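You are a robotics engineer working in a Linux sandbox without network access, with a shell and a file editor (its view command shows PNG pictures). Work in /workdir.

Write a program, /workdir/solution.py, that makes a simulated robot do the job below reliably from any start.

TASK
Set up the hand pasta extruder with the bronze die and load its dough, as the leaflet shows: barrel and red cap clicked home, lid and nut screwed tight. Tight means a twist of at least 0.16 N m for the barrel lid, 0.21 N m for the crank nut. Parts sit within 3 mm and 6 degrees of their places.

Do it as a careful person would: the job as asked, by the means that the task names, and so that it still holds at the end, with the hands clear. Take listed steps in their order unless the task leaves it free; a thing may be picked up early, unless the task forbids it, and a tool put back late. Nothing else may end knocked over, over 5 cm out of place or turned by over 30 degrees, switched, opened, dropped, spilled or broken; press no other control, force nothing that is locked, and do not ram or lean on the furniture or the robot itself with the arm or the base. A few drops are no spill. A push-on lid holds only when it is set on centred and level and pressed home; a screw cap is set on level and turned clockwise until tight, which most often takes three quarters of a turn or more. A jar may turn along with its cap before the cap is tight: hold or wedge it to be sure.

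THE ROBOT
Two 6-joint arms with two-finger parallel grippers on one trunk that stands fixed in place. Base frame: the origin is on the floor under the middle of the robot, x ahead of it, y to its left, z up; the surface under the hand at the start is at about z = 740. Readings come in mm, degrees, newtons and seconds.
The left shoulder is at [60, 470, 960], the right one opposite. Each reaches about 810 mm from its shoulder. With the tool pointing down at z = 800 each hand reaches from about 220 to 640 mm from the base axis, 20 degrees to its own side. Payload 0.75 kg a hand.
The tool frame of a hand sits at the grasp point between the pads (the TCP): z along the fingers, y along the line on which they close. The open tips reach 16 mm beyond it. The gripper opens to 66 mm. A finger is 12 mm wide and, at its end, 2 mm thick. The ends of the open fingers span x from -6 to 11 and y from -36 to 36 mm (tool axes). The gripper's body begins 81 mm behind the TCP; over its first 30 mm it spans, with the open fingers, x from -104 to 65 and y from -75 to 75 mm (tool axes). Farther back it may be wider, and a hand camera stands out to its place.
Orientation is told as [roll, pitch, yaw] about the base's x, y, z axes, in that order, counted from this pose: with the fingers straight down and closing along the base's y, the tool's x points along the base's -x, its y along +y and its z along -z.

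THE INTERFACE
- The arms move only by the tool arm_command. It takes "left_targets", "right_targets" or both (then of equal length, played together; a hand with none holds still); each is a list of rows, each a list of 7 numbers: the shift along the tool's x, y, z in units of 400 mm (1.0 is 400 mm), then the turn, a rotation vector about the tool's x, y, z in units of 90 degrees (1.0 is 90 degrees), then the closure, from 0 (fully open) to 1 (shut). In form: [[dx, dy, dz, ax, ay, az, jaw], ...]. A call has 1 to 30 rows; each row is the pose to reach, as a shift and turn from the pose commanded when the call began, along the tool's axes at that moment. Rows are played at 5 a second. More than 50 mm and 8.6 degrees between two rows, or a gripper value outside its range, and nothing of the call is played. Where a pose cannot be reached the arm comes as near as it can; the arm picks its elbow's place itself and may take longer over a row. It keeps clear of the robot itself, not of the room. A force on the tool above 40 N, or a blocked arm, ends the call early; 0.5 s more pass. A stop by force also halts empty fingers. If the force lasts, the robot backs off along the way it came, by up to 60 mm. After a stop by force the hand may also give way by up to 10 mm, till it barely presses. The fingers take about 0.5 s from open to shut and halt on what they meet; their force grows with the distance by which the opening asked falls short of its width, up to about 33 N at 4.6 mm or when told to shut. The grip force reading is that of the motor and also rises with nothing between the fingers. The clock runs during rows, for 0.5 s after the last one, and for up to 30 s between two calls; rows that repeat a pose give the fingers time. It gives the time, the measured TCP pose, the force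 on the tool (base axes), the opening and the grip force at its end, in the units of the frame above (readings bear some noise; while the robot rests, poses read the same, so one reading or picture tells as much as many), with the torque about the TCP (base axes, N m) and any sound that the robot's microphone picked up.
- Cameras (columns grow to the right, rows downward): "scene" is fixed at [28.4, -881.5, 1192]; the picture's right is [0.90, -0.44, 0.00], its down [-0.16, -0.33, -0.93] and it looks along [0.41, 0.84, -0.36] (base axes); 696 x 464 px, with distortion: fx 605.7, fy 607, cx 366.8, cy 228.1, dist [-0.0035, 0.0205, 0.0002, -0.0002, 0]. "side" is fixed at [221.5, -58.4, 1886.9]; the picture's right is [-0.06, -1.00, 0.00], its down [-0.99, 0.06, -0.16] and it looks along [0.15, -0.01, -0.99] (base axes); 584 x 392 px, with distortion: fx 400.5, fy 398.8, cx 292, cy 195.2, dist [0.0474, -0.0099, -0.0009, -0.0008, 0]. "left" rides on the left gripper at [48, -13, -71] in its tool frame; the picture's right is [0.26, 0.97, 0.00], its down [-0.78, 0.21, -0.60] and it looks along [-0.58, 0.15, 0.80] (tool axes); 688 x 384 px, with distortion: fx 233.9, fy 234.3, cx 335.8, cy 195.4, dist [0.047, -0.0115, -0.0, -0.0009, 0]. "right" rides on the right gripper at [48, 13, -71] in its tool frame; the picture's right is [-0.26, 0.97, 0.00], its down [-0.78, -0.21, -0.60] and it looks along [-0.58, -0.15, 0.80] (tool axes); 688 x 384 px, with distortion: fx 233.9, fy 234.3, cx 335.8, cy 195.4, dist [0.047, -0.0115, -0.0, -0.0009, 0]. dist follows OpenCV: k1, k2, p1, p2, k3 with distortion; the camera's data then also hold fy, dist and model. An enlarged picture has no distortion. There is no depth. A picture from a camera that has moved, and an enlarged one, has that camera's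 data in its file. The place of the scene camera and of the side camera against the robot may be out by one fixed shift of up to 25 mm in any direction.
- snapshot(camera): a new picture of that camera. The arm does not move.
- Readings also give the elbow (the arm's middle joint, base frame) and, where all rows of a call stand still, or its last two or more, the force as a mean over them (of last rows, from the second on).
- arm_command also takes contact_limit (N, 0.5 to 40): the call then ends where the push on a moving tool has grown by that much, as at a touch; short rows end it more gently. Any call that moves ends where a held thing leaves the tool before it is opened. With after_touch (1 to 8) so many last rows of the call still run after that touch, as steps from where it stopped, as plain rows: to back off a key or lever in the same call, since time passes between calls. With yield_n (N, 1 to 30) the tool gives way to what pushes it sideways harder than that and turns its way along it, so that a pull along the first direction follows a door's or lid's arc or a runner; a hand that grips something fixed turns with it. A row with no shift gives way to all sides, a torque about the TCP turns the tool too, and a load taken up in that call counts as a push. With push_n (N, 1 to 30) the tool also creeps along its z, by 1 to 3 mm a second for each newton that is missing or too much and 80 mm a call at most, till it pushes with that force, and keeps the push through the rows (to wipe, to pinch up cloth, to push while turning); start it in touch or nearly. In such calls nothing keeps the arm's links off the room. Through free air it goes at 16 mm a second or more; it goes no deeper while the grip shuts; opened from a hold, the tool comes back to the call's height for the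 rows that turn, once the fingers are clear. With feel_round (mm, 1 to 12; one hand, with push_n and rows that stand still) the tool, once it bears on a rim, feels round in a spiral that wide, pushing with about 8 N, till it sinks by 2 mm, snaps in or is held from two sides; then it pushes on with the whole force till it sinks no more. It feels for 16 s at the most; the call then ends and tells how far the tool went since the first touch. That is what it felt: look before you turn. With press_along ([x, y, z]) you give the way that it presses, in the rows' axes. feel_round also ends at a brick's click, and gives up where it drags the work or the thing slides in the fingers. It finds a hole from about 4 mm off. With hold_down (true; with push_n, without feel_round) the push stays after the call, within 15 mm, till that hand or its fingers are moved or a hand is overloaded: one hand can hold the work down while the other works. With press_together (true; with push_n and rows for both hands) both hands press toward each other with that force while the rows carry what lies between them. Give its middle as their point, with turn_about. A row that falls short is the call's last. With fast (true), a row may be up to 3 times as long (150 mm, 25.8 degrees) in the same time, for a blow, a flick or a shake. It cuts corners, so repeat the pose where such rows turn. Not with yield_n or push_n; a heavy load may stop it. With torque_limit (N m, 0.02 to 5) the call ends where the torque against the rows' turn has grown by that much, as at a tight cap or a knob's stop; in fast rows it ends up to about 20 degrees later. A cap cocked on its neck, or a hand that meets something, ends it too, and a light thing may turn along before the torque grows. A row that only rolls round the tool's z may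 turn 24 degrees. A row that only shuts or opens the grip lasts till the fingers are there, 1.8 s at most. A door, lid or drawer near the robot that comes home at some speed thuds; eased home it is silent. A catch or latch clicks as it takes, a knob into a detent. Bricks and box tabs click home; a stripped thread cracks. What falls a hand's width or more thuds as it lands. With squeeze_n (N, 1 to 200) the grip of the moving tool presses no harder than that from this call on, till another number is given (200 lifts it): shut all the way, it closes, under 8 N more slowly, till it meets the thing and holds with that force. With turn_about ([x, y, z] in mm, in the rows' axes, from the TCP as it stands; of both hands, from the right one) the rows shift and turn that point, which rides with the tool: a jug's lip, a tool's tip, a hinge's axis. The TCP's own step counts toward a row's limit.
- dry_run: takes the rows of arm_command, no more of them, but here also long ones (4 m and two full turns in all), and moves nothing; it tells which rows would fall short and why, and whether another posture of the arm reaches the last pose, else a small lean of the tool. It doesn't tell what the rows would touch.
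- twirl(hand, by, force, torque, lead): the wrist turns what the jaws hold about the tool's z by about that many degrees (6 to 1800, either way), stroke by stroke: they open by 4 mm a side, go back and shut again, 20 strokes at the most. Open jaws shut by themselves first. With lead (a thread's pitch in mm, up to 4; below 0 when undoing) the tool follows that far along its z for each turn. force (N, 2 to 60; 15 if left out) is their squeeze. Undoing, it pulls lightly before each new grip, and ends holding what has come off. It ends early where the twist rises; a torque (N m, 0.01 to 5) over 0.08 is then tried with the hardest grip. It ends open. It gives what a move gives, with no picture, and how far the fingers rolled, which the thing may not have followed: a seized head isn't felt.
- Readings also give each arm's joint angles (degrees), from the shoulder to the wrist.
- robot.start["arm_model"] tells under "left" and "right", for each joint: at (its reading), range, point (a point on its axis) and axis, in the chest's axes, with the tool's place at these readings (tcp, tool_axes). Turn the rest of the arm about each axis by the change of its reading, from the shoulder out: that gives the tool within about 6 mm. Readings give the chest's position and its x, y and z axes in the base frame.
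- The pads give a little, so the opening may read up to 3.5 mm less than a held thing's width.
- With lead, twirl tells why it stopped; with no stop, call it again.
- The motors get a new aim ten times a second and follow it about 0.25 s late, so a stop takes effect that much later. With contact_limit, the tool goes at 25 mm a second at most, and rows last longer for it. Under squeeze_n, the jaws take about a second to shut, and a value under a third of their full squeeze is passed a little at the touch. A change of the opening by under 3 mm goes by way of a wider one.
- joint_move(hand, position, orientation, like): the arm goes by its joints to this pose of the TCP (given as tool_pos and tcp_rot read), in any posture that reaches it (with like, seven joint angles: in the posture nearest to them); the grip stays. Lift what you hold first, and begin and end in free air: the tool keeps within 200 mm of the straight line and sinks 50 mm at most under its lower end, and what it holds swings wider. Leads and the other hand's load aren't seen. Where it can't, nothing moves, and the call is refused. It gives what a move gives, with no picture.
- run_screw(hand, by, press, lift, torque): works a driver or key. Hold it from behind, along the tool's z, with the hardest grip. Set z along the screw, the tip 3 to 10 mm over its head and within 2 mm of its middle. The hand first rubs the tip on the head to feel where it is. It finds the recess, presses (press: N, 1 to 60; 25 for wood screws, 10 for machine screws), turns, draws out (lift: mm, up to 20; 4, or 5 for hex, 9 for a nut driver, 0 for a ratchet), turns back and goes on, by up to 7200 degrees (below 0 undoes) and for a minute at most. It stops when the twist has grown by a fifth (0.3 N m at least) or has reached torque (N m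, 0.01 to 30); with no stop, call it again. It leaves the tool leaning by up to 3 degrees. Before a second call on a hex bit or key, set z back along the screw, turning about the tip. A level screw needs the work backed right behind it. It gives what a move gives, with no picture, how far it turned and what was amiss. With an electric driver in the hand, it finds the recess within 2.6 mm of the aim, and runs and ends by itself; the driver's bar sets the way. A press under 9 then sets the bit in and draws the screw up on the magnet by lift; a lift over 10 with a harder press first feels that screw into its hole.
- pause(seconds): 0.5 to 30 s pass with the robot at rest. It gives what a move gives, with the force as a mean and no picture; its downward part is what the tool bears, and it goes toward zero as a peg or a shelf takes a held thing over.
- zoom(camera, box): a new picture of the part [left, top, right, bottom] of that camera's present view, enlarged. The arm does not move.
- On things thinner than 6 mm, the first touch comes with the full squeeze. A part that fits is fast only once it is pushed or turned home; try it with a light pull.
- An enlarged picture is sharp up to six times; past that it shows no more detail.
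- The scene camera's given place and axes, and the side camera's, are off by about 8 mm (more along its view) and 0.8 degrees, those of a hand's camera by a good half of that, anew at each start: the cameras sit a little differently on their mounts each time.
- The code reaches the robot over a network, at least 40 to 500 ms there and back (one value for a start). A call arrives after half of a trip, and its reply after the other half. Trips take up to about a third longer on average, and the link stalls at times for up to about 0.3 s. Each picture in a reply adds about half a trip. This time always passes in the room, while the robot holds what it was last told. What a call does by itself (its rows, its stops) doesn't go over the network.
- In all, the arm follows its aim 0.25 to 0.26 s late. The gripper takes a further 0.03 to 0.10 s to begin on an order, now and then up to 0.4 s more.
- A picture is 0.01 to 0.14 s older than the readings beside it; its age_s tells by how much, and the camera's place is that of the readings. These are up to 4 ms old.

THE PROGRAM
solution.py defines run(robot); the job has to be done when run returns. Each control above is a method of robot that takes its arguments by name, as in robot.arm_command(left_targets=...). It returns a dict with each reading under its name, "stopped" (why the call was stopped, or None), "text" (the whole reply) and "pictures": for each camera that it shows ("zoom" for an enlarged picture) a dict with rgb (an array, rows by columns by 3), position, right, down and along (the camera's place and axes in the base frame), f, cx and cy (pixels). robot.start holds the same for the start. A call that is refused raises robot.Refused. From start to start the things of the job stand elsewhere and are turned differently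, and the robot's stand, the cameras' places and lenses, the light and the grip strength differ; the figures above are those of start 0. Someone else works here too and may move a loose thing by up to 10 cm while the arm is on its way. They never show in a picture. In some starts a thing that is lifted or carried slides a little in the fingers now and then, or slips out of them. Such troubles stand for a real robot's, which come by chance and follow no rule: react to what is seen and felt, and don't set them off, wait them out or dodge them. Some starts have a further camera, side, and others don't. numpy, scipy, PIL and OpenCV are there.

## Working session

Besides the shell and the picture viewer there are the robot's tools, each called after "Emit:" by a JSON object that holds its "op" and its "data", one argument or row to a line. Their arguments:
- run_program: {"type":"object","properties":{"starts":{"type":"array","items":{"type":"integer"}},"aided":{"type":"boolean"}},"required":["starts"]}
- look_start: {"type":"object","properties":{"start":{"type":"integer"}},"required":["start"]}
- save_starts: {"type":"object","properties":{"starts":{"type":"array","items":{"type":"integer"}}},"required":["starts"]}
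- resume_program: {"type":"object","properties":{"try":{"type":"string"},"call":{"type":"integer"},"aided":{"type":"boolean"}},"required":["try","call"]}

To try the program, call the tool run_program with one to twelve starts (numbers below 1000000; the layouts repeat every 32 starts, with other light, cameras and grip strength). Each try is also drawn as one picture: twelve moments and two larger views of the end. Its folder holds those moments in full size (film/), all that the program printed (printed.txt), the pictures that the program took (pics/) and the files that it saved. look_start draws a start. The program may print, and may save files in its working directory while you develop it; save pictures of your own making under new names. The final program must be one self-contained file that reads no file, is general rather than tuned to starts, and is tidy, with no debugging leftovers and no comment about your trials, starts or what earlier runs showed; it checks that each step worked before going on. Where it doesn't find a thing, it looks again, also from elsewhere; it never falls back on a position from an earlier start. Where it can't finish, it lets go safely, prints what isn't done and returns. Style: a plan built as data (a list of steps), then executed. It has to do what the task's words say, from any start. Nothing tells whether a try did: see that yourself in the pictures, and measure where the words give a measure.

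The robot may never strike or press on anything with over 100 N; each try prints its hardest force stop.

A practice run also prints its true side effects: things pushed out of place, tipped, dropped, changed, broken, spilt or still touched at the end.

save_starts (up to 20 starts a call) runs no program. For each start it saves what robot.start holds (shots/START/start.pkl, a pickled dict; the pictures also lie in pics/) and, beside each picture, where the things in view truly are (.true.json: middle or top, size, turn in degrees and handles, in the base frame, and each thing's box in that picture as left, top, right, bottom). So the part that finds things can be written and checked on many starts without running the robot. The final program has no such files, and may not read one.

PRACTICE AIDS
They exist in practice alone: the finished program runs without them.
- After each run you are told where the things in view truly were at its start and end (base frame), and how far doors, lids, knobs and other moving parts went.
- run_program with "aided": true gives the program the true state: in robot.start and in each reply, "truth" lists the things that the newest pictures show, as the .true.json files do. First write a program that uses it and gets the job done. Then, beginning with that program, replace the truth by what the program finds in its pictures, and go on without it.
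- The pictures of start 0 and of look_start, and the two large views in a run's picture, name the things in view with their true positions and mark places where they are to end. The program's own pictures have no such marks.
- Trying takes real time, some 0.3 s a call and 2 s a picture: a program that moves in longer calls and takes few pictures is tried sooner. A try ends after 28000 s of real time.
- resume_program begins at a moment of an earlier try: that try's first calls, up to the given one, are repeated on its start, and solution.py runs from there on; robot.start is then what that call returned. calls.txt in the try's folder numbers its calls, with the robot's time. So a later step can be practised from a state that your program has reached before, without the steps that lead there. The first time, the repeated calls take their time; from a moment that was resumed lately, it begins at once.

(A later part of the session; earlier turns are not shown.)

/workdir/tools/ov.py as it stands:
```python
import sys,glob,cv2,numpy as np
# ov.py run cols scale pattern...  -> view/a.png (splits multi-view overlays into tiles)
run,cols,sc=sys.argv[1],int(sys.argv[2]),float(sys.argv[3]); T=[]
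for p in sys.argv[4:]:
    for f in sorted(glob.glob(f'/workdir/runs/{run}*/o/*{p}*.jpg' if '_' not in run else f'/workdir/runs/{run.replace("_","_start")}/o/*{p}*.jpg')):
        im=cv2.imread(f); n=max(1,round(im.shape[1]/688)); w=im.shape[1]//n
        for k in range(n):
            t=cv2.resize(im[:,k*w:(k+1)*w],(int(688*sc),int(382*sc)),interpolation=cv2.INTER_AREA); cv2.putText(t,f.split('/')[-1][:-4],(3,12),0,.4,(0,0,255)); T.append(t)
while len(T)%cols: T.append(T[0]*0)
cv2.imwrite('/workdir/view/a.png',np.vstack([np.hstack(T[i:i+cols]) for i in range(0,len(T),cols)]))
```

```bash
cd /workdir && rm -f view/a.png && python3 tools/ov.py 050_14 3 0.66 0218_ 0222_ 0225_ 0259_ 0266_ && sed -n '/^21[89] /,/^226 /p' runs/050_start14/trace.txt | cut -c1-200; sed -n '/^258 /,/^267 /p' runs/050_start14/trace.txt | cut -c1-200; grep "close in" runs/050_start14/log.txt | awk '$1>215 && $1<270'
```

```text
219 arm_command ['r14'] l 29.0 0.1N [-0.4, 0.9, 1.4] r 66.0 0.2N [-4.3, -1.5, -0.5] send<follow<trace<glide<close_in<take
220 arm_command ['r5', 'squeeze_n=200'] l 29.0 0.0N [-0.9, 1.4, -0.7] r 49.4 26.7N [1.1, 0.3, 0.1] send<wait<shut<grasp<take<fetch
221 arm_command ['r12'] l 29.0 0.0N [-0.9, 0.2, -0.2] r 49.3 27.2N [-0.7, 0.2, -3.2] send<follow<trace<glide<bring<take
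223 arm_command ['l3'] l 66.0 0.2N [-6.1, 4.9, -2.1] r 49.3 27.2N [-1.7, -0.4, -2.7] send<wait<open<check_hold<take<fetch
224 arm_command ['l13'] l 66.0 0.1N [2.9, -6.0, 1.9] r 49.3 26.7N [3.0, 1.1, -2.9] send<follow<travel<check_hold<take<fetch
227 arm_command ['r8'] l 66.0 0.1N [1.7, -2.6, -0.2] r 49.3 27.2N [2.9, -0.2, -2.5] send<wait<let_go<free_hands<carry_out<run
228 arm_command ['l28'] l 66.0 0.0N [0.1, 1.0, -0.6] r 49.3 27.0N [1.9, 0.1, -2.1] send<follow<travel<park<go<lower
229 arm_command ['r28'] l 66.0 0.0N [-0.4, 1.0, -0.5] r 49.0 26.0N [1.4, 0.0, -1.5] send<follow<travel<go<lower<set_down
231 arm_command ['l21'] l 66.0 0.1N [4.4, -3.6, 1.3] r 49.0 26.3N [1.0, 0.1, -2.5] send<follow<travel<check_hold<lower<set_down
233 arm_command ['r10'] l 66.0 0.1N [1.6, -1.1, -0.4] r 49.0 26.1N [1.8, 1.8, 8.0] send<follow<trace<glide<bring<lower
234 arm_command ['r15'] l 66.0 0.1N [2.4, -0.9, -0.8] r 48.8 25.9N [-1.1, -5.0, 12.2] send<follow<trace<glide<bring<lower
235 arm_command ['r3'] l 66.0 0.0N [1.8, -1.5, 0.6] r 65.9 0.0N [-1.1, -1.7, -0.4] send<wait<open<release<set_down<put_away
236 arm_command ['r13'] l 66.0 0.1N [1.1, -1.3, -0.2] r 65.8 0.0N [0.3, 1.0, -0.5] send<follow<trace<glide<release<set_down
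237 arm_command ['r30'] l 66.0 0.0N [1.2, -1.3, -1.2] r 65.8 0.1N [3.3, 0.7, 2.1] send<follow<travel<park<go<take
238 arm_command ['r1'] l 66.0 0.0N [1.3, -0.6, -0.7] r 65.8 0.1N [-1.7, -1.0, -0.5] send<follow<travel<park<go<take
239 arm_command ['l23'] l 66.0 0.1N [1.5, -4.3, 0.5] r 65.8 0.0N [-0.6, -0.6, -0.7] send<follow<travel<go<take<fetch
241 arm_command ['l9'] l 66.0 0.0N [0.2, -0.4, -0.7] r 65.8 0.0N [-0.5, -2.2, 0.2] send<follow<travel<go<look_at<find_again
243 arm_command ['l12'] l 66.0 0.0N [-3.0, 6.4, -2.7] r 65.8 0.1N [-1.0, -0.9, -0.6] send<follow<travel<go<look_at<find_again
245 arm_command ['l12'] l 66.0 0.0N [-0.4, 2.8, -1.0] r 65.8 0.2N [-0.9, -1.4, 0.0] send<follow<travel<go<look_at<find_again
247 arm_command ['l16'] l 66.0 0.0N [2.2, -1.4, 0.4] r 65.8 0.0N [0.0, -0.1, -0.6] send<follow<travel<go<look_at<find_again
249 arm_command ['l30'] l 66.0 0.1N [0.4, 1.7, 0.4] r 65.8 0.0N [0.2, -0.4, -0.3] send<follow<travel<go<look_at<find_again
250 arm_command ['l13'] l 66.0 0.0N [-0.7, 2.1, -1.6] r 65.8 0.1N [-0.2, -0.9, -0.7] send<follow<travel<go<look_at<find_again
252 arm_command ['l13'] l 66.0 0.1N [-0.8, -0.3, -0.9] r 65.8 0.0N [-0.5, -0.8, -1.1] send<follow<travel<go<look_at<find
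254 arm_command ['l8'] l 66.0 0.0N [-1.5, 1.5, -1.0] r 65.8 0.2N [-0.4, 0.0, 0.0] send<follow<travel<go<look_at<way_round
256 arm_command ['l13'] l 66.0 0.0N [1.3, -1.8, 1.2] r 65.8 0.0N [0.1, -0.4, 0.0] send<follow<travel<go<look_at<way_round
258 arm_command ['l19'] l 66.0 0.0N [-4.1, 5.8, -0.6] r 65.8 0.1N [0.3, -0.6, 0.6] send<follow<travel<go<take<fetch
260 arm_command ['l3'] l 60.0 0.1N [5.1, -7.1, 0.4] r 65.8 0.1N [0.2, 0.1, 0.5] send<wait<open<engage<take<fetch
261 arm_command ['l14'] l 60.0 0.1N [-0.8, 2.2, -0.4] r 65.8 0.1N [-0.2, -0.2, 0.8] send<follow<trace<glide<close_in<take
262 arm_command ['l9'] l 60.0 0.0N [3.7, -5.8, -0.1] r 65.8 0.1N [0.5, 0.0, -0.2] send<follow<trace<glide<close_in<take
263 arm_command ['l9'] l 60.0 0.1N [-2.9, 4.0, -1.2] r 65.8 0.2N [0.1, 0.0, 0.9] send<follow<trace<glide<close_in<take
264 arm_command ['l5', 'squeeze_n=200'] l 49.0 26.4N [-2.8, 3.0, -0.4] r 65.8 0.1N [0.5, -0.6, -0.2] send<wait<shut<grasp<take<fetch
265 arm_command ['l12'] l 49.0 26.7N [4.4, -6.7, -1.8] r 65.8 0.0N [-0.4, -0.8, -0.5] send<follow<trace<glide<bring<take
267 arm_command ['r19'] l 49.0 27.6N [3.8, -5.3, -1.4] r 65.8 0.0N [-2.3, -0.8, -0.7] send<follow<travel<check_hold<take<fetch
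269 arm_command ['l30'] l 49.0 27.2N [0.6, -0.8, -3.2] r 65.8 0.1N [-1.6, -0.3, -0.6] send<follow<travel<go<offer<__call__
270 arm_command ['r8'] l 49.0 27.1N [-0.1, 1.0, -2.9] r 65.8 0.1N [-1.4, -0.5, -1.4] send<follow<travel<look_on<offer<__call__
272 arm_command ['l6'] l 49.0 26.9N [1.2, -2.1, -1.5] r 65.8 0.1N [-1.5, -1.0, -0.1] send<follow<trace<glide<bring<insert
276 arm_command ['l13'] l 49.0 27.3N [-0.1, 1.0, 1.2] r 65.8 0.1N [0.0, -0.5, -0.9] send<follow<trace<glide<bring<get_past
280 arm_command ['l8'] l 49.0 26.9N [1.2, -0.1, 0.7] r 65.8 0.0N [-0.1, 0.2, -0.8] send<follow<trace<glide<bring<insert
284 arm_command ['l12'] l 48.7 26.6N [1.4, -1.0, -1.4] r 65.8 0.0N [-0.6, -1.7, -0.9] send<follow<trace<glide<bring<press
285 arm_command ['l3'] l 59.8 0.1N [1.0, -1.3, -0.8] r 65.8 0.0N [0.0, -0.4, -1.0] send<wait<open<release<__call__<carry_out
286 arm_command ['l13'] l 59.8 0.0N [-0.1, 1.1, 0.7] r 65.8 0.0N [0.3, -0.1, 0.1] send<follow<trace<glide<release<__call__
290 arm_command ['l30'] l 59.8 0.0N [1.5, -0.2, -2.1] r 65.8 0.0N [0.8, 0.5, -0.8] send<follow<travel<go<take<fetch
291 arm_command ['l1'] l 59.8 0.1N [-0.8, -0.2, -1.0] r 65.8 0.1N [0.5, -0.4, -0.5] send<follow<travel<go<take<fetch
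292 arm_command ['l3'] l 65.8 0.0N [-1.5, 0.3, -1.1] r 65.8 0.1N [1.0, 0.3, -0.6] send<wait<open<take<fetch<offer
294 arm_command ['l14'] l 65.8 0.1N [-0.7, 0.6, -0.4] r 65.8 0.0N [0.3, 0.8, 0.0] send<follow<trace<glide<close_in<take
295 arm_command ['l5', 'squeeze_n=200'] l 56.0 27.0N [-0.6, 0.0, -0.3] r 65.8 0.1N [0.6, -0.5, -0.1] send<wait<shut<grasp<take<fetch
296 arm_command ['l12'] l 56.0 27.1N [-1.6, 1.9, -1.0] r 65.8 0.2N [-0.1, 0.4, -0.3] send<follow<trace<glide<bring<take
298 arm_command ['r21'] l 56.0 27.2N [-1.7, 0.8, -0.5] r 65.8 0.1N [1.3, 0.0, 1.1] send<follow<travel<park<go<offer
299 arm_command ['l25'] l 56.0 27.0N [0.9, -1.7, -0.2] r 65.8 0.0N [2.6, 0.5, 1.3] send<follow<travel<go<offer<__call__
300 arm_command ['r22'] l 56.0 26.8N [1.0, -0.5, 0.3] r 65.8 0.0N [-1.5, -2.2, -0.4] send<follow<travel<look_on<offer<__call__
302 arm_command ['l7'] l 56.0 27.3N [3.5, -3.4, 1.1] r 65.8 0.1N [-1.7, -1.9, -0.5] send<follow<trace<glide<bring<insert
305 arm_command ['l13'] l 55.9 26.2N [-4.2, 3.6, -1.2] r 65.8 0.0N [-1.6, 0.1, 0.0] send<follow<trace<glide<bring<get_past
308 arm_command ['l3'] l 66.0 0.1N [1.3, -1.5, 0.5] r 65.8 0.1N [-1.4, -0.1, -0.7] send<wait<open<release<__call__<carry_out
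309 arm_command ['l13'] l 66.0 0.0N [-2.4, 2.4, -2.2] r 65.8 0.0N [-1.8, -1.5, -0.4] send<follow<trace<glide<release<__call__
312 arm_command ['r18'] l 66.0 0.1N [-2.4, 2.5, -2.4] r 65.8 0.1N [3.5, 1.4, -0.5] send<follow<travel<go<take<fetch
314 arm_command ['r3'] l 66.0 0.0N [-1.9, 1.9, -1.2] r 25.8 0.0N [3.2, 1.5, -0.7] send<wait<open<engage<take<fetch
315 arm_command ['r14'] l 66.0 0.1N [-1.1, 1.9, -1.2] r 25.8 0.1N [-2.7, -0.9, -0.2] send<follow<trace<glide<close_in<take
316 arm_command ['r5', 'squeeze_n=200'] l 66.0 0.1N [-0.9, 1.3, -0.9] r 12.7 26.6N [0.1, -0.4, 0.7] send<wait<shut<grasp<take<fetch
317 arm_command ['r12'] l 66.0 0.0N [-0.7, 0.9, 0.0] r 12.7 26.7N [1.5, 0.7, -1.9] send<follow<trace<glide<bring<take
319 arm_command ['l24'] l 66.0 0.1N [-1.4, -1.1, 0.8] r 12.7 27.6N [-0.6, 0.3, -1.6] send<follow<travel<park<go<offer
320 arm_command ['r18'] l 66.0 0.1N [-0.6, -0.9, 0.1] r 12.7 27.0N [-0.8, -2.6, -2.1] send<follow<travel<go<offer<__call__
321 arm_command ['l20'] l 66.0 0.0N [-1.6, 0.9, -1.1] r 12.7 27.4N [-0.7, -1.3, -1.8] send<follow<travel<look_on<offer<__call__
323 arm_command ['r7'] l 66.0 0.2N [-0.8, 0.8, -0.8] r 12.7 27.0N [0.1, 0.9, -0.8] send<follow<trace<glide<bring<insert
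327 arm_command ['r13'] l 66.0 0.1N [-1.0, 0.4, -0.6] r 12.7 27.3N [-1.4, -0.6, -0.8] send<follow<trace<glide<bring<get_past
331 arm_command ['r30'] l 66.0 0.0N [0.6, 0.1, 0.3] r 12.7 27.6N [0.3, -1.1, 0.5] send<follow<trace<glide<bring<insert
332 arm_command ['r8'] l 66.0 0.0N [-0.9, 0.6, -0.4] r 12.7 27.5N [1.7, 0.3, -1.0] send<follow<trace<glide<bring<insert
336 arm_command ['r3'] l 66.0 0.1N [-0.1, 0.0, 0.0] r 25.7 0.1N [1.0, 1.1, -1.7] send<wait<open<release<__call__<carry_out
337 arm_command ['r13'] l 66.0 0.2N [-0.5, -0.7, -0.5] r 25.7 0.1N [2.8, 2.7, 0.9] send<follow<trace<glide<release<__call__
341 arm_command ['r22'] l 66.0 0.1N [0.8, 0.5, -0.5] r 25.7 0.0N [-0.1, -0.3, -0.6] send<follow<travel<park<go<take
342 arm_command ['l16'] l 66.0 0.0N [-0.2, 2.5, -0.8] r 25.7 0.0N [-0.4, -0.3, -0.4] send<follow<travel<go<take<fetch
344 arm_command ['l14'] l 66.0 0.1N [-2.1, 2.9, 0.5] r 25.7 0.1N [0.1, -1.4, -0.6] send<follow<trace<glide<close_in<take
345 arm_command ['l5', 'squeeze_n=200'] l 57.7 27.3N [-2.7, 3.6, 0.3] r 25.7 0.1N [-0.5, -1.6, 0.3] send<wait<shut<grasp<take<fetch
346 arm_command ['l12'] l 57.7 27.2N [2.4, -5.7, -1.2] r 25.7 0.1N [-0.8, -0.9, 0.1] send<follow<trace<glide<bring<take
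348 arm_command ['l24'] l 57.2 25.4N [-3.9, 4.6, -3.1] r 25.7 0.2N [0.6, -0.4, 0.5] send<follow<travel<go<offer<__call__
349 arm_command ['r3'] l 57.2 25.5N [-4.1, 4.3, -3.6] r 65.8 0.0N [1.2, 0.7, 0.4] send<wait<open<look_on<offer<__call__
350 arm_command ['r21'] l 57.2 25.8N [-2.6, 3.1, -1.5] r 65.8 0.0N [-0.1, 0.9, 0.7] send<follow<travel<look_on<offer<__call__
352 arm_command ['l7'] l 57.2 25.6N [3.3, -2.6, 0.1] r 65.8 0.0N [-0.5, 0.3, -0.1] send<follow<trace<glide<bring<insert
355 arm_command ['l13'] l 57.2 25.9N [-0.1, -1.0, 0.3] r 65.8 0.2N [-0.6, 0.2, -0.4] send<follow<trace<glide<bring<get_past
358 arm_command ['l14'] l 57.2 25.7N [-0.7, 0.6, -1.5] r 65.8 0.0N [0.3, -0.2, 0.2] send<follow<trace<glide<bring<get_past
361 arm_command ['l11'] l 57.2 25.1N [-0.3, -0.4, 0.0] r 65.8 0.0N [0.0, -0.7, -0.2] send<follow<trace<glide<bring<get_past
364 arm_command ['l3'] l 66.0 0.1N [1.0, -2.1, 1.5] r 65.8 0.1N [-0.9, 0.0, 0.1] send<wait<open<release<__call__<carry_out
365 arm_command ['l13'] l 66.0 0.1N [1.5, -1.5, 0.3] r 65.8 0.1N [-0.1, 0.8, -0.3] send<follow<trace<glide<release<__call__
368 arm_command ['r21'] l 66.0 0.0N [1.5, -0.3, 1.0] r 65.8 0.1N [0.7, 0.5, 1.4] send<follow<travel<park<prepare<__call__
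369 arm_command ['l6'] l 66.0 0.0N [0.0, 0.4, -0.4] r 65.8 0.0N [1.0, -0.4, 0.7] send<follow<travel<__call__<carry_out<run
370 arm_command ['l14'] l 66.0 0.1N [-0.5, -0.5, 0.6] r 65.8 0.3N [1.5, -0.7, -0.7] send<follow<trace<glide<close_in<__call__
371 arm_command ['l16'] l 66.0 0.0N [0.7, -1.7, -0.1] r 65.8 0.0N [-0.1, -0.5, -0.6] send<follow<trace<swing<regrip<__call__
373 arm_command ['l5', 'squeeze_n=200'] l 57.7 27.2N [5.0, -9.5, 4.2] r 65.8 0.0N [-0.3, -0.2, -0.6] send<wait<shut<grasp<regrip<__call__
374 arm_command ['l26', 'torque_limit=0.45'] l 57.7 27.0N [2.6, -0.7, 0.0] r 65.8 0.1N [0.0, 1.1, 0.3] send<follow<trace<swing<__call__<carry_out
375 arm_command ['l3'] l 66.0 0.0N [6.7, -5.1, 1.3] r 65.8 0.2N [0.7, 0.4, 0.2] send<wait<open<__call__<carry_out<run
376 arm_command ['l26'] l 66.0 0.0N [-2.9, 5.9, -1.6] r 65.8 0.1N [0.0, 0.2, -0.4] send<follow<trace<swing<regrip<__call__
378 arm_command ['l5', 'squeeze_n=200'] l 57.8 26.7N [-0.9, 1.8, -0.7] r 65.8 0.0N [-0.4, 0.5, -0.3] send<wait<shut<grasp<regrip<__call__
379 arm_command ['l26', 'torque_limit=0.45'] l 57.8 26.8N [1.2, -1.4, -0.1] r 65.8 0.0N [0.1, 0.0, -0.9] send<follow<trace<swing<__call__<carry_out
380 arm_command ['l3'] l 66.0 0.0N [-4.1, 2.6, -0.9] r 65.8 0.1N [0.8, 0.6, -0.3] send<wait<open<__call__<carry_out<run
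381 arm_command ['l26'] l 66.0 0.1N [6.2, -8.1, 2.4] r 65.8 0.0N [0.0, -0.3, 0.9] send<follow<trace<swing<regrip<__call__
383 arm_command ['l5', 'squeeze_n=200'] l 57.4 26.9N [4.8, -7.0, 2.2] r 65.8 0.0N [-0.1, 0.8, -0.3] send<wait<shut<grasp<regrip<__call__
384 arm_command ['l26', 'torque_limit=0.45'] l 57.2 26.4N [-8.1, 4.7, -3.8] r 65.8 0.0N [1.3, 0.1, 0.2] send<follow<trace<swing<__call__<carry_out
385 arm_command ['l3'] l 66.0 0.1N [-3.3, 3.1, -1.1] r 65.8 0.1N [-0.1, -0.1, -0.1] send<wait<open<__call__<carry_out<run
386 arm_command ['l26'] l 66.0 0.0N [4.2, -5.3, 1.6] r 65.8 0.1N [0.1, 0.5, -0.4] send<follow<trace<swing<regrip<__call__
388 arm_command ['l5', 'squeeze_n=200'] l 58.0 26.9N [4.9, -8.6, 3.6] r 65.8 0.0N [0.6, 0.5, 0.2] send<wait<shut<grasp<regrip<__call__
389 arm_command ['l26', 'torque_limit=0.45'] l 58.0 26.2N [4.8, -4.3, 0.9] r 65.8 0.1N [0.6, 0.6, -0.5] send<follow<trace<swing<__call__<carry_out
390 arm_command ['l3'] l 66.0 0.1N [5.0, -4.0, 1.9] r 65.8 0.1N [-0.7, 0.5, 0.9] send<wait<open<__call__<carry_out<run
391 arm_command ['l26'] l 66.0 0.0N [-0.8, 1.4, -1.0] r 65.8 0.1N [-0.1, -0.3, 0.0] send<follow<trace<swing<regrip<__call__
393 arm_command ['l5', 'squeeze_n=200'] l 57.7 26.9N [-0.7, 3.6, -1.2] r 65.8 0.2N [0.5, -0.3, 0.0] send<wait<shut<grasp<regrip<__call__
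394 arm_command ['l26', 'torque_limit=0.45'] l 57.7 26.4N [-7.1, 5.3, -1.1] r 65.8 0.1N [0.5, 0.1, -0.3] send<follow<trace<swing<__call__<carry_out
395 arm_command ['l3'] l 66.0 0.1N [-2.0, 2.3, -1.5] r 65.8 0.0N [-0.1, 1.0, 0.4] send<wait<open<__call__<carry_out<run
396 arm_command ['l26'] l 66.0 0.0N [-6.1, 9.3, -3.3] r 65.8 0.1N [0.3, 0.1, -0.3] send<follow<trace<swing<regrip<__call__
398 arm_command ['l8'] l 66.0 0.0N [1.1, -0.1, -0.5] r 65.8 0.1N [0.0, 0.3, 0.9] send<follow<trace<swing<regrip<__call__
399 arm_command ['l8'] l 66.0 0.1N [1.3, -1.9, -0.4] r 65.8 0.0N [-0.1, -0.5, -0.3] send<follow<trace<swing<regrip<__call__
401 arm_command ['l5', 'squeeze_n=200'] l 57.4 27.0N [4.6, -7.9, 2.9] r 65.8 0.0N [-0.4, -0.4, 0.7] send<wait<shut<grasp<regrip<__call__
402 arm_command ['l25', 'torque_limit=0.45'] l 57.4 27.1N [0.8, -1.2, -0.3] r 65.8 0.1N [-0.1, 0.3, 0.9] send<follow<trace<swing<__call__<carry_out
403 arm_command ['l3'] l 66.0 0.0N [10.4, -6.7, 1.2] r 65.8 0.1N [-0.3, 0.4, -0.3] send<wait<open<__call__<carry_out<run
404 arm_command ['l26'] l 66.0 0.1N [4.3, -6.3, 1.8] r 65.8 0.0N [-0.1, -0.3, -0.5] send<follow<trace<swing<regrip<__call__
406 arm_command ['l5', 'squeeze_n=200'] l 57.0 26.5N [1.1, -0.4, -0.3] r 65.8 0.1N [-0.6, 0.3, 0.1] send<wait<shut<grasp<regrip<__call__
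407 arm_command ['l26', 'torque_limit=0.45'] l 57.0 26.8N [-7.8, 4.9, -0.6] r 65.8 0.0N [0.4, -0.1, -0.2] send<follow<trace<swing<__call__<carry_out
408 arm_command ['l3'] l 66.0 0.1N [3.8, -2.3, 0.4] r 65.8 0.1N [-0.1, -0.1, -0.5] send<wait<open<__call__<carry_out<run
409 arm_command ['l26'] l 66.0 0.0N [2.9, -4.4, 1.1] r 65.8 0.1N [-0.1, -0.6, -0.3] send<follow<trace<swing<regrip<__call__
411 arm_command ['l5', 'squeeze_n=200'] l 57.8 27.4N [3.3, -5.6, 0.8] r 65.8 0.0N [1.4, 0.7, -0.2] send<wait<shut<grasp<regrip<__call__
412 arm_command ['l21', 'torque_limit=0.45'] l 57.7 27.0N [-3.2, 0.9, -0.9] r 65.8 0.0N [0.6, 0.1, -0.3] send<follow<trace<swing<__call__<carry_out
413 arm_command ['l3'] l 66.0 0.2N [-3.2, 3.2, -1.9] r 65.8 0.1N [1.4, 0.9, -0.1] send<wait<open<__call__<carry_out<run
414 arm_command ['l21'] l 66.0 0.0N [3.2, -5.5, 1.8] r 65.8 0.0N [-0.5, 0.4, -0.4] send<follow<trace<swing<regrip<tighten
416 arm_command ['l5', 'squeeze_n=200'] l 57.8 27.4N [-0.7, 0.3, 0.0] r 65.8 0.1N [-0.5, -0.7, 0.1] send<wait<shut<grasp<regrip<tighten
< truncated lines 122-343 >
...r 26.9 27.1N [-7.4, -1.5, -0.8] send<follow<trace<glide<tighten<__call__
752 arm_command ['r8'] l 24.5 1.3N [1.8, 0.1, -0.7] r 26.5 27.5N [-2.6, 2.2, -0.5] send<follow<trace<glide<tighten<__call__
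754 arm_command ['r10'] l 24.7 1.7N [2.2, 0.0, -0.6] r 26.5 27.1N [-2.0, 1.0, -1.9] send<follow<trace<glide<tighten<__call__
756 arm_command ['r8'] l 24.0 0.1N [-0.5, 0.0, -1.0] r 26.5 26.7N [0.3, 1.0, -1.3] send<follow<trace<glide<tighten<__call__
757 arm_command ['r3'] l 24.0 0.0N [-0.2, -0.1, 0.3] r 40.6 0.0N [0.7, 0.9, -1.0] send<wait<open<tighten<__call__<__call__
758 arm_command ['r16'] l 24.0 0.1N [0.4, 0.0, 0.1] r 40.6 0.8N [-4.2, -3.9, -1.7] send<follow<trace<swing<regrip<tighten
760 arm_command ['r9'] l 24.0 0.0N [-0.6, -0.3, 0.0] r 40.6 0.1N [4.9, 4.3, 0.5] send<follow<trace<swing<regrip<tighten
761 arm_command ['r8'] l 24.0 0.0N [0.1, -0.3, -0.1] r 40.6 0.1N [-2.5, -1.9, -1.2] send<follow<trace<swing<regrip<tighten
763 arm_command ['r5', 'squeeze_n=200'] l 24.0 0.0N [0.1, 0.0, 0.0] r 26.8 26.7N [-8.4, -6.2, -0.4] send<wait<shut<grasp<regrip<tighten
764 arm_command ['r7'] l 24.6 1.7N [2.1, -0.4, -0.4] r 26.9 26.9N [3.6, 3.2, 1.3] send<follow<trace<glide<tighten<__call__
766 arm_command ['r8'] l 24.4 0.8N [1.2, -0.3, -0.6] r 26.9 26.5N [0.6, 4.1, 0.6] send<follow<trace<glide<tighten<__call__
768 arm_command ['r8'] l 24.4 2.0N [1.4, 1.5, -0.5] r 26.6 27.0N [0.3, 2.7, -0.5] send<follow<trace<glide<tighten<__call__
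770 arm_command ['r8'] l 24.4 1.4N [2.2, -0.2, 0.1] r 26.3 27.0N [-3.6, 0.7, -0.2] send<follow<trace<glide<tighten<__call__
772 arm_command ['r8'] l 24.4 0.6N [1.3, 0.5, -0.9] r 25.8 27.2N [-1.9, 2.2, -1.1] send<follow<trace<glide<tighten<__call__
774 arm_command ['r10'] l 24.2 0.7N [1.2, 0.0, 0.1] r 25.0 26.8N [-2.4, 2.2, -1.2] send<follow<trace<glide<tighten<__call__
776 arm_command ['r7'] l 24.0 0.1N [1.2, 0.4, 0.3] r 24.8 26.8N [3.0, 3.8, 0.3] send<follow<trace<glide<tighten<__call__
777 arm_command ['r3'] l 24.0 0.1N [0.5, -0.1, 0.5] r 39.8 0.2N [0.9, 0.9, 0.7] send<wait<open<tighten<__call__<__call__
778 arm_command ['r16'] l 24.0 0.0N [0.9, 0.4, -0.4] r 39.8 0.0N [-5.6, -5.4, -1.4] send<follow<trace<swing<regrip<tighten
780 arm_command ['r9'] l 24.0 0.0N [0.9, 0.5, 0.8] r 39.8 0.1N [-0.9, -0.6, 0.2] send<follow<trace<swing<regrip<tighten
781 arm_command ['r8'] l 24.0 0.0N [-0.4, 0.1, -0.5] r 39.8 0.1N [-4.8, -3.2, -1.7] send<follow<trace<swing<regrip<tighten
783 arm_command ['r5', 'squeeze_n=200'] l 24.0 0.0N [0.8, -0.4, 0.1] r 26.9 26.7N [-4.7, -2.7, -0.2] send<wait<shut<grasp<regrip<tighten
784 arm_command ['r7'] l 24.7 2.1N [2.2, -0.3, -2.0] r 26.9 27.1N [-2.1, -1.7, -0.2] send<follow<trace<glide<tighten<__call__
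786 arm_command ['r8'] l 24.4 1.5N [0.6, 1.1, -0.4] r 26.9 26.6N [-0.6, 2.1, -0.7] send<follow<trace<glide<tighten<__call__
788 arm_command ['r8'] l 24.6 2.0N [3.2, 0.8, -0.2] r 26.8 25.9N [-0.6, 0.8, 0.6] send<follow<trace<glide<tighten<__call__
790 arm_command ['r8'] l 24.6 1.7N [2.4, -0.9, 0.0] r 26.4 26.9N [-2.4, 1.4, -0.3] send<follow<trace<glide<tighten<__call__
792 arm_command ['r8'] l 24.4 0.7N [2.1, 0.0, 0.4] r 26.2 26.8N [1.0, 5.0, -0.4] send<follow<trace<glide<tighten<__call__
794 arm_command ['r10'] l 24.5 1.3N [3.0, -0.6, 0.4] r 26.4 27.0N [-2.7, 1.2, -0.3] send<follow<trace<glide<tighten<__call__
796 arm_command ['r8'] l 24.0 0.7N [1.2, -0.6, 1.0] r 26.4 27.2N [-0.2, 1.3, 1.8] send<follow<trace<glide<tighten<__call__
797 arm_command ['r3'] l 24.0 0.1N [-0.2, 0.3, 0.5] r 40.4 0.1N [0.4, 0.9, -0.3] send<wait<open<tighten<__call__<__call__
798 arm_command ['r7'] l 24.0 0.0N [-0.2, 0.7, 0.4] r 40.4 0.1N [1.3, 1.0, -0.6] send<follow<trace<swing<__call__<__call__
799 arm_command ['r3'] l 24.0 0.1N [0.0, -0.3, 0.2] r 46.4 0.1N [0.5, 0.1, -0.7] send<wait<open<release<__call__<__call__
800 arm_command ['r13'] l 24.0 0.0N [0.8, 0.4, 0.5] r 46.4 0.0N [2.8, 1.8, -0.2] send<follow<trace<glide<release<__call__
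802 arm_command ['l3'] l 46.0 0.1N [0.8, -0.1, 1.4] r 46.4 0.0N [1.4, 1.5, 0.8] send<wait<open<release<__call__<carry_out
803 arm_command ['l13'] l 46.0 0.0N [0.6, -0.6, -0.5] r 46.4 0.0N [2.3, 2.4, -0.3] send<follow<trace<glide<release<__call__
804 arm_command ['l3'] l 66.0 0.1N [-0.2, -0.5, -1.6] r 46.4 0.0N [1.2, 1.5, 0.7] send<wait<open<look_with_both<sight_swing<align
805 arm_command ['l18'] l 66.0 0.1N [-3.9, 3.5, -3.7] r 46.4 0.1N [1.2, 1.1, 0.6] send<follow<travel<look_with_both<sight_swing<align
806 arm_command ['r3'] l 66.0 0.0N [-2.1, 2.7, -2.2] r 66.0 0.0N [0.7, 1.2, -0.1] send<wait<open<look_with_both<sight_swing<align
807 arm_command ['r27'] l 66.0 0.1N [-1.2, 1.5, -1.4] r 66.0 0.1N [-3.5, -4.7, -4.2] send<follow<travel<look_with_both<sight_swing<align
810 arm_command ['l24'] l 66.0 0.0N [0.2, 0.2, 0.3] r 66.0 0.2N [-3.8, -4.5, -3.9] send<follow<travel<look_with_both<sight_swing<align
811 arm_command ['r23'] l 66.0 0.0N [0.0, 0.1, 1.1] r 66.0 0.0N [1.2, 2.1, -0.5] send<follow<travel<look_with_both<sight_swing<align
814 arm_command ['l25'] l 66.0 0.1N [-2.7, 1.4, -1.7] r 66.0 0.1N [1.0, 1.2, -0.4] send<follow<travel<look_with_both<straighten<carry_out
815 arm_command ['r14'] l 66.0 0.0N [-1.6, 2.4, -1.6] r 66.0 0.1N [3.0, 6.4, 2.2] send<follow<travel<look_with_both<straighten<carry_out
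818 arm_command ['l17'] l 66.0 0.1N [0.0, -0.4, -0.7] r 66.0 0.1N [1.4, 5.5, 1.1] send<follow<travel<park<prepare<straighten
819 arm_command ['r14'] l 66.0 0.1N [-0.1, -0.3, -0.5] r 66.0 0.0N [2.9, 3.0, 0.2] send<follow<travel<go<straighten<carry_out
820 arm_command ['l19'] l 66.0 0.0N [0.1, -1.8, -0.1] r 66.0 0.1N [0.7, 1.5, 0.1] send<follow<travel<look_on<straighten<carry_out
821 arm_command ['r14'] l 66.0 0.1N [0.3, -0.1, -0.6] r 66.0 0.1N [-1.2, -2.4, -0.9] send<follow<trace<glide<close_in<straighten
822 arm_command ['r5', 'squeeze_n=200'] l 66.0 0.0N [0.0, -0.3, 0.4] r 57.2 27.2N [0.2, -1.2, -0.3] send<wait<shut<grasp<straighten<carry_out
823 arm_command ['r12'] l 66.0 0.0N [-0.3, -1.7, -0.8] r 57.4 27.3N [2.8, 3.7, 1.4] send<follow<trace<glide<straighten<carry_out
826 arm_command ['r11'] l 66.0 0.0N [0.9, -0.8, -1.0] r 57.4 27.1N [-4.7, -7.7, 0.1] send<follow<trace<glide<straighten<carry_out
829 arm_command ['r11'] l 66.0 0.0N [0.5, -1.2, -0.8] r 57.4 27.5N [-1.0, -1.5, 0.0] send<follow<trace<glide<straighten<carry_out
832 arm_command ['r11'] l 66.0 0.0N [0.2, -0.3, 0.0] r 57.4 27.8N [0.7, -0.7, -0.6] send<follow<trace<glide<straighten<carry_out
835 arm_command ['r3'] l 66.0 0.0N [-1.2, -0.8, 0.2] r 66.0 0.0N [-0.5, -1.0, -0.8] send<wait<open<release<straighten<carry_out
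836 arm_command ['r13'] l 66.0 0.1N [-0.3, 0.1, 0.3] r 66.0 0.0N [0.9, 0.6, 0.1] send<follow<trace<glide<release<straighten
837 arm_command ['l14'] l 66.0 0.1N [-0.5, 1.3, -0.9] r 66.0 0.1N [1.2, 0.5, -0.3] send<follow<travel<look_with_both<straighten<carry_out
838 arm_command ['r14'] l 66.0 0.0N [0.1, 0.0, -0.5] r 66.0 0.0N [-4.6, -3.9, -2.2] send<follow<travel<look_with_both<straighten<carry_out
841 arm_command ['l24'] l 66.0 0.0N [4.4, -0.5, -0.9] r 66.0 0.1N [-1.5, -1.0, -0.5] send<follow<travel<go<take<fetch
843 arm_command ['l3'] l 39.0 0.1N [3.5, -0.7, -1.0] r 66.0 0.1N [-0.8, -2.0, -1.3] send<wait<open<engage<take<fetch
844 arm_command ['l15'] l 39.0 0.1N [-2.4, 0.4, 0.1] r 66.0 0.0N [-1.3, -0.5, -0.5] send<follow<trace<glide<close_in<take
845 arm_command ['l5', 'squeeze_n=8'] l 30.4 6.6N [-0.1, -0.6, -0.4] r 66.0 0.1N [-0.7, -0.9, -0.5] send<wait<shut<grasp<take<fetch
846 arm_command ['l12'] l 30.4 6.3N [3.7, 0.5, -1.6] r 66.0 0.0N [-1.0, -0.3, -0.5] send<follow<trace<glide<bring<take
848 arm_command ['r22'] l 30.4 6.0N [3.1, -0.2, -0.7] r 66.0 0.0N [1.5, 0.0, -0.1] send<follow<travel<park<go<offer
849 arm_command ['l30'] l 30.4 6.7N [1.1, -1.5, 2.2] r 66.0 0.0N [0.8, -0.2, 0.5] send<follow<travel<go<offer<__call__
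850 arm_command ['l7'] l 30.4 6.2N [-2.8, 5.5, -1.5] r 66.0 0.0N [0.6, -1.4, 0.3] send<follow<travel<go<offer<__call__
851 arm_command ['r21'] l 30.4 6.1N [-3.0, 2.7, -1.2] r 66.0 0.0N [3.6, 1.3, -0.7] send<follow<travel<look_on<offer<__call__
855 arm_command ['l13'] l 30.4 7.0N [-0.3, 0.0, -0.4] r 66.0 0.0N [1.9, 0.1, -0.3] send<follow<trace<glide<bring<insert
856 arm_command ['l3'] l 39.4 0.0N [1.0, -2.2, 0.2] r 66.0 0.2N [1.9, 0.9, -0.4] send<wait<open<release<__call__<carry_out
857 arm_command ['l13'] l 39.4 0.0N [-2.4, 6.0, -2.2] r 66.0 0.0N [1.5, -0.5, -0.8] send<follow<trace<glide<release<__call__
858 arm_command ['l28'] l 39.4 0.1N [0.7, -0.1, -0.1] r 66.0 0.1N [1.3, 0.5, 0.0] send<follow<travel<park<look_at<loaded
859 arm_command ['r27'] l 39.4 0.2N [0.2, 0.3, 0.7] r 66.0 0.1N [1.9, 3.6, 1.0] send<follow<travel<go<look_at<loaded
861 arm_command ['l21'] l 39.4 0.0N [1.4, -0.9, -0.9] r 66.0 0.1N [2.0, 2.2, 0.9] send<follow<travel<go<take<fetch
862 arm_command ['l3'] l 66.0 0.1N [-0.8, 0.0, -0.7] r 66.0 0.1N [1.9, 2.0, 0.4] send<wait<open<take<fetch<offer
864 arm_command ['l3'] l 43.0 0.1N [1.2, -0.9, -0.5] r 66.0 0.0N [0.6, 2.3, 0.3] send<wait<open<engage<take<fetch
865 arm_command ['l15'] l 39.7 0.0N [4.7, -0.6, -1.2] r 66.0 0.0N [1.1, 2.1, 0.1] send<follow<trace<glide<close_in<take
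866 arm_command ['l5', 'squeeze_n=8'] l 29.8 5.4N [4.1, -0.9, -0.2] r 66.0 0.1N [0.6, 2.6, 0.2] send<wait<shut<grasp<take<fetch
867 arm_command ['l12'] l 29.8 5.3N [1.3, -1.1, -1.5] r 66.0 0.0N [1.4, 0.9, 0.0] send<follow<trace<glide<bring<take
869 arm_command ['r30'] l 29.8 5.7N [0.4, -0.6, -0.1] r 66.0 0.0N [3.5, -0.6, 2.8] send<follow<travel<park<go<offer
870 arm_command ['r7'] l 29.8 5.6N [1.6, 0.0, -1.2] r 66.0 0.1N [1.1, 0.7, 0.2] send<follow<travel<park<go<offer
871 arm_command ['l30'] l 29.8 6.0N [-5.9, 9.1, -2.0] r 66.0 0.1N [0.2, 0.9, 0.9] send<follow<travel<go<offer<__call__
872 arm_command ['l1'] l 29.8 6.0N [4.7, -8.8, 1.6] r 66.0 0.0N [0.4, 1.1, -0.5] send<follow<travel<go<offer<__call__
873 arm_command ['r19'] l 29.8 5.8N [3.6, -6.1, 0.0] r 66.0 0.0N [1.8, 0.5, 1.2] send<follow<travel<look_on<offer<__call__
877 arm_command ['l12'] l 29.8 6.1N [-0.9, 0.6, -1.9] r 66.0 0.0N [-0.2, 0.4, 0.5] send<follow<trace<glide<bring<insert
878 arm_command ['l3'] l 38.8 0.1N [0.3, 1.2, -1.1] r 66.0 0.0N [1.8, -0.2, 0.5] send<wait<open<release<__call__<carry_out
879 arm_command ['l13'] l 38.8 0.0N [-0.5, 1.0, -0.9] r 66.0 0.1N [0.3, 1.3, -0.3] send<follow<trace<glide<release<__call__
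880 arm_command ['l28'] l 38.8 0.0N [0.6, 0.0, 0.1] r 66.0 0.0N [1.9, 0.7, -0.2] send<follow<travel<park<look_at<loaded
881 arm_command ['r30'] l 38.8 0.1N [1.7, 0.0, 1.4] r 66.0 0.1N [1.9, 5.9, 1.9] send<follow<travel<go<look_at<loaded
883 arm_command ['l21'] l 38.8 0.1N [-1.2, 1.0, -0.2] r 66.0 0.0N [-1.1, -1.3, -2.1] send<follow<travel<go<take<fetch
884 arm_command ['l3'] l 65.8 0.0N [-1.0, 0.5, -0.2] r 66.0 0.2N [-1.0, -2.2, -1.1] send<wait<open<take<fetch<offer
886 arm_command ['l3'] l 24.8 0.1N [-2.2, 2.1, -0.8] r 66.0 0.1N [-1.0, -2.5, -0.6] send<wait<open<engage<take<fetch
887 arm_command ['l14'] l 24.8 0.0N [-0.1, 0.0, 0.0] r 66.0 0.0N [0.0, -0.6, -1.9] send<follow<trace<glide<close_in<take
888 arm_command ['l5', 'squeeze_n=200'] l 11.2 26.6N [-0.1, 0.3, 0.4] r 66.0 0.1N [-1.0, -1.6, -0.2] send<wait<shut<grasp<take<fetch
889 arm_command ['l12'] l 11.2 27.5N [0.1, 0.2, 0.1] r 66.0 0.2N [3.0, 3.4, 1.3] send<follow<trace<glide<bring<take
891 arm_command ['r30'] l 11.2 26.9N [-0.5, 0.6, 0.3] r 66.0 0.1N [2.1, 0.2, 1.5] send<follow<travel<park<go<offer
892 arm_command ['r2'] l 11.2 26.4N [-0.2, -0.6, -0.6] r 66.0 0.0N [0.6, -1.3, 1.8] send<follow<travel<park<go<offer
893 arm_command ['l30'] l 11.2 26.8N [-5.4, 8.0, -2.1] r 66.0 0.1N [0.2, -0.3, 0.7] send<follow<travel<go<offer<__call__
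894 arm_command ['l8'] l 11.2 27.2N [-0.9, 1.8, -1.6] r 66.0 0.0N [0.8, -0.3, 1.1] send<follow<travel<go<offer<__call__
895 arm_command ['r19'] l 11.2 27.3N [-1.1, 2.4, -1.9] r 66.0 0.0N [-1.7, -0.6, -0.5] send<follow<travel<look_on<offer<__call__
897 arm_command ['l8'] l 11.2 27.0N [0.2, -2.4, -0.7] r 66.0 0.0N [-0.4, 0.1, -0.8] send<follow<trace<glide<bring<insert
901 arm_command ['l12'] l 11.2 27.0N [-0.3, 0.1, 0.8] r 66.0 0.1N [-0.7, -1.2, -0.2] send<follow<trace<glide<bring<get_past
905 arm_command ['l15'] l 11.2 26.9N [-1.7, 3.0, -0.6] r 66.0 0.0N [0.4, 0.0, -0.1] send<follow<trace<glide<bring<get_past
909 arm_command ['l7'] l 11.2 26.9N [3.7, -6.4, 0.8] r 66.0 0.1N [-0.5, 0.0, -0.1] send<follow<trace<glide<bring<insert
913 arm_command ['l3'] l 24.2 0.1N [0.3, -1.2, -0.1] r 66.0 0.1N [0.1, -0.5, 0.3] send<wait<open<release<__call__<carry_out
914 arm_command ['l13'] l 24.2 0.1N [2.6, -5.5, -0.4] r 66.0 0.1N [-0.1, -0.5, -0.1] send<follow<trace<glide<release<__call__
918 arm_command ['l3'] l 66.0 0.2N [-0.6, 0.1, 0.4] r 66.0 0.0N [-0.4, 0.9, 0.1] send<wait<open<look_with_both<sight_swing<align
919 arm_command ['l28'] l 66.0 0.0N [-4.0, 3.6, -4.9] r 66.0 0.2N [-1.2, 0.2, -0.1] send<follow<travel<look_with_both<sight_swing<align
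920 arm_command ['r16'] l 66.0 0.1N [-3.5, 2.5, -3.3] r 66.0 0.1N [-5.0, -7.0, -4.8] send<follow<travel<look_with_both<sight_swing<align
923 arm_command ['l14'] l 66.0 0.1N [0.4, 0.0, -0.7] r 66.0 0.1N [-2.9, -4.8, -2.8] send<follow<travel<look_with_both<sight_swing<align
924 arm_command ['r19'] l 66.0 0.1N [0.1, -0.4, 0.3] r 66.0 0.0N [-0.3, 1.4, -0.5] send<follow<travel<look_with_both<sight_swing<align
927 arm_command ['l21'] l 66.0 0.0N [6.6, -2.3, 2.3] r 66.0 0.1N [-0.3, 0.4, -0.7] send<follow<travel<look_with_both<straighten<check_all
928 arm_command ['r19'] l 66.0 0.0N [6.1, -3.4, 1.3] r 66.0 0.0N [2.3, 6.9, 1.7] send<follow<travel<look_with_both<straighten<check_all
937 arm_command ['l19'] l 66.0 0.1N [1.1, -0.4, 0.5] r 66.0 0.1N [1.2, 3.3, 0.6] send<follow<travel<park<stand_back<carry_out
938 arm_command ['r28'] l 66.0 0.1N [0.6, -0.6, -0.2] r 66.0 0.1N [0.8, 1.1, 0.6] send<follow<travel<park<stand_back<carry_out
258 arm_command ['l19'] l 66.0 0.0N [-4.1, 5.8, -0.6] r 65.8 0.1N [0.3, -0.6, 0.6] send<follow<travel<go<take<fetch
260 arm_command ['l3'] l 60.0 0.1N [5.1, -7.1, 0.4] r 65.8 0.1N [0.2, 0.1, 0.5] send<wait<open<engage<take<fetch
261 arm_command ['l14'] l 60.0 0.1N [-0.8, 2.2, -0.4] r 65.8 0.1N [-0.2, -0.2, 0.8] send<follow<trace<glide<close_in<take
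262 arm_command ['l9'] l 60.0 0.0N [3.7, -5.8, -0.1] r 65.8 0.1N [0.5, 0.0, -0.2] send<follow<trace<glide<close_in<take
263 arm_command ['l9'] l 60.0 0.1N [-2.9, 4.0, -1.2] r 65.8 0.2N [0.1, 0.0, 0.9] send<follow<trace<glide<close_in<take
264 arm_command ['l5', 'squeeze_n=200'] l 49.0 26.4N [-2.8, 3.0, -0.4] r 65.8 0.1N [0.5, -0.6, -0.2] send<wait<shut<grasp<take<fetch
265 arm_command ['l12'] l 49.0 26.7N [4.4, -6.7, -1.8] r 65.8 0.0N [-0.4, -0.8, -0.5] send<follow<trace<glide<bring<take
267 arm_command ['r19'] l 49.0 27.6N [3.8, -5.3, -1.4] r 65.8 0.0N [-2.3, -0.8, -0.7] send<follow<travel<check_hold<take<fetch
 219  467.9  84.8   close in [ 1.4 -0.7 -0.4]
 261  602.0 120.7   close in [-0.1 -1.8  1.9]
 263  606.9 120.7   close in [ 0.5 -0.4  0.4]
```

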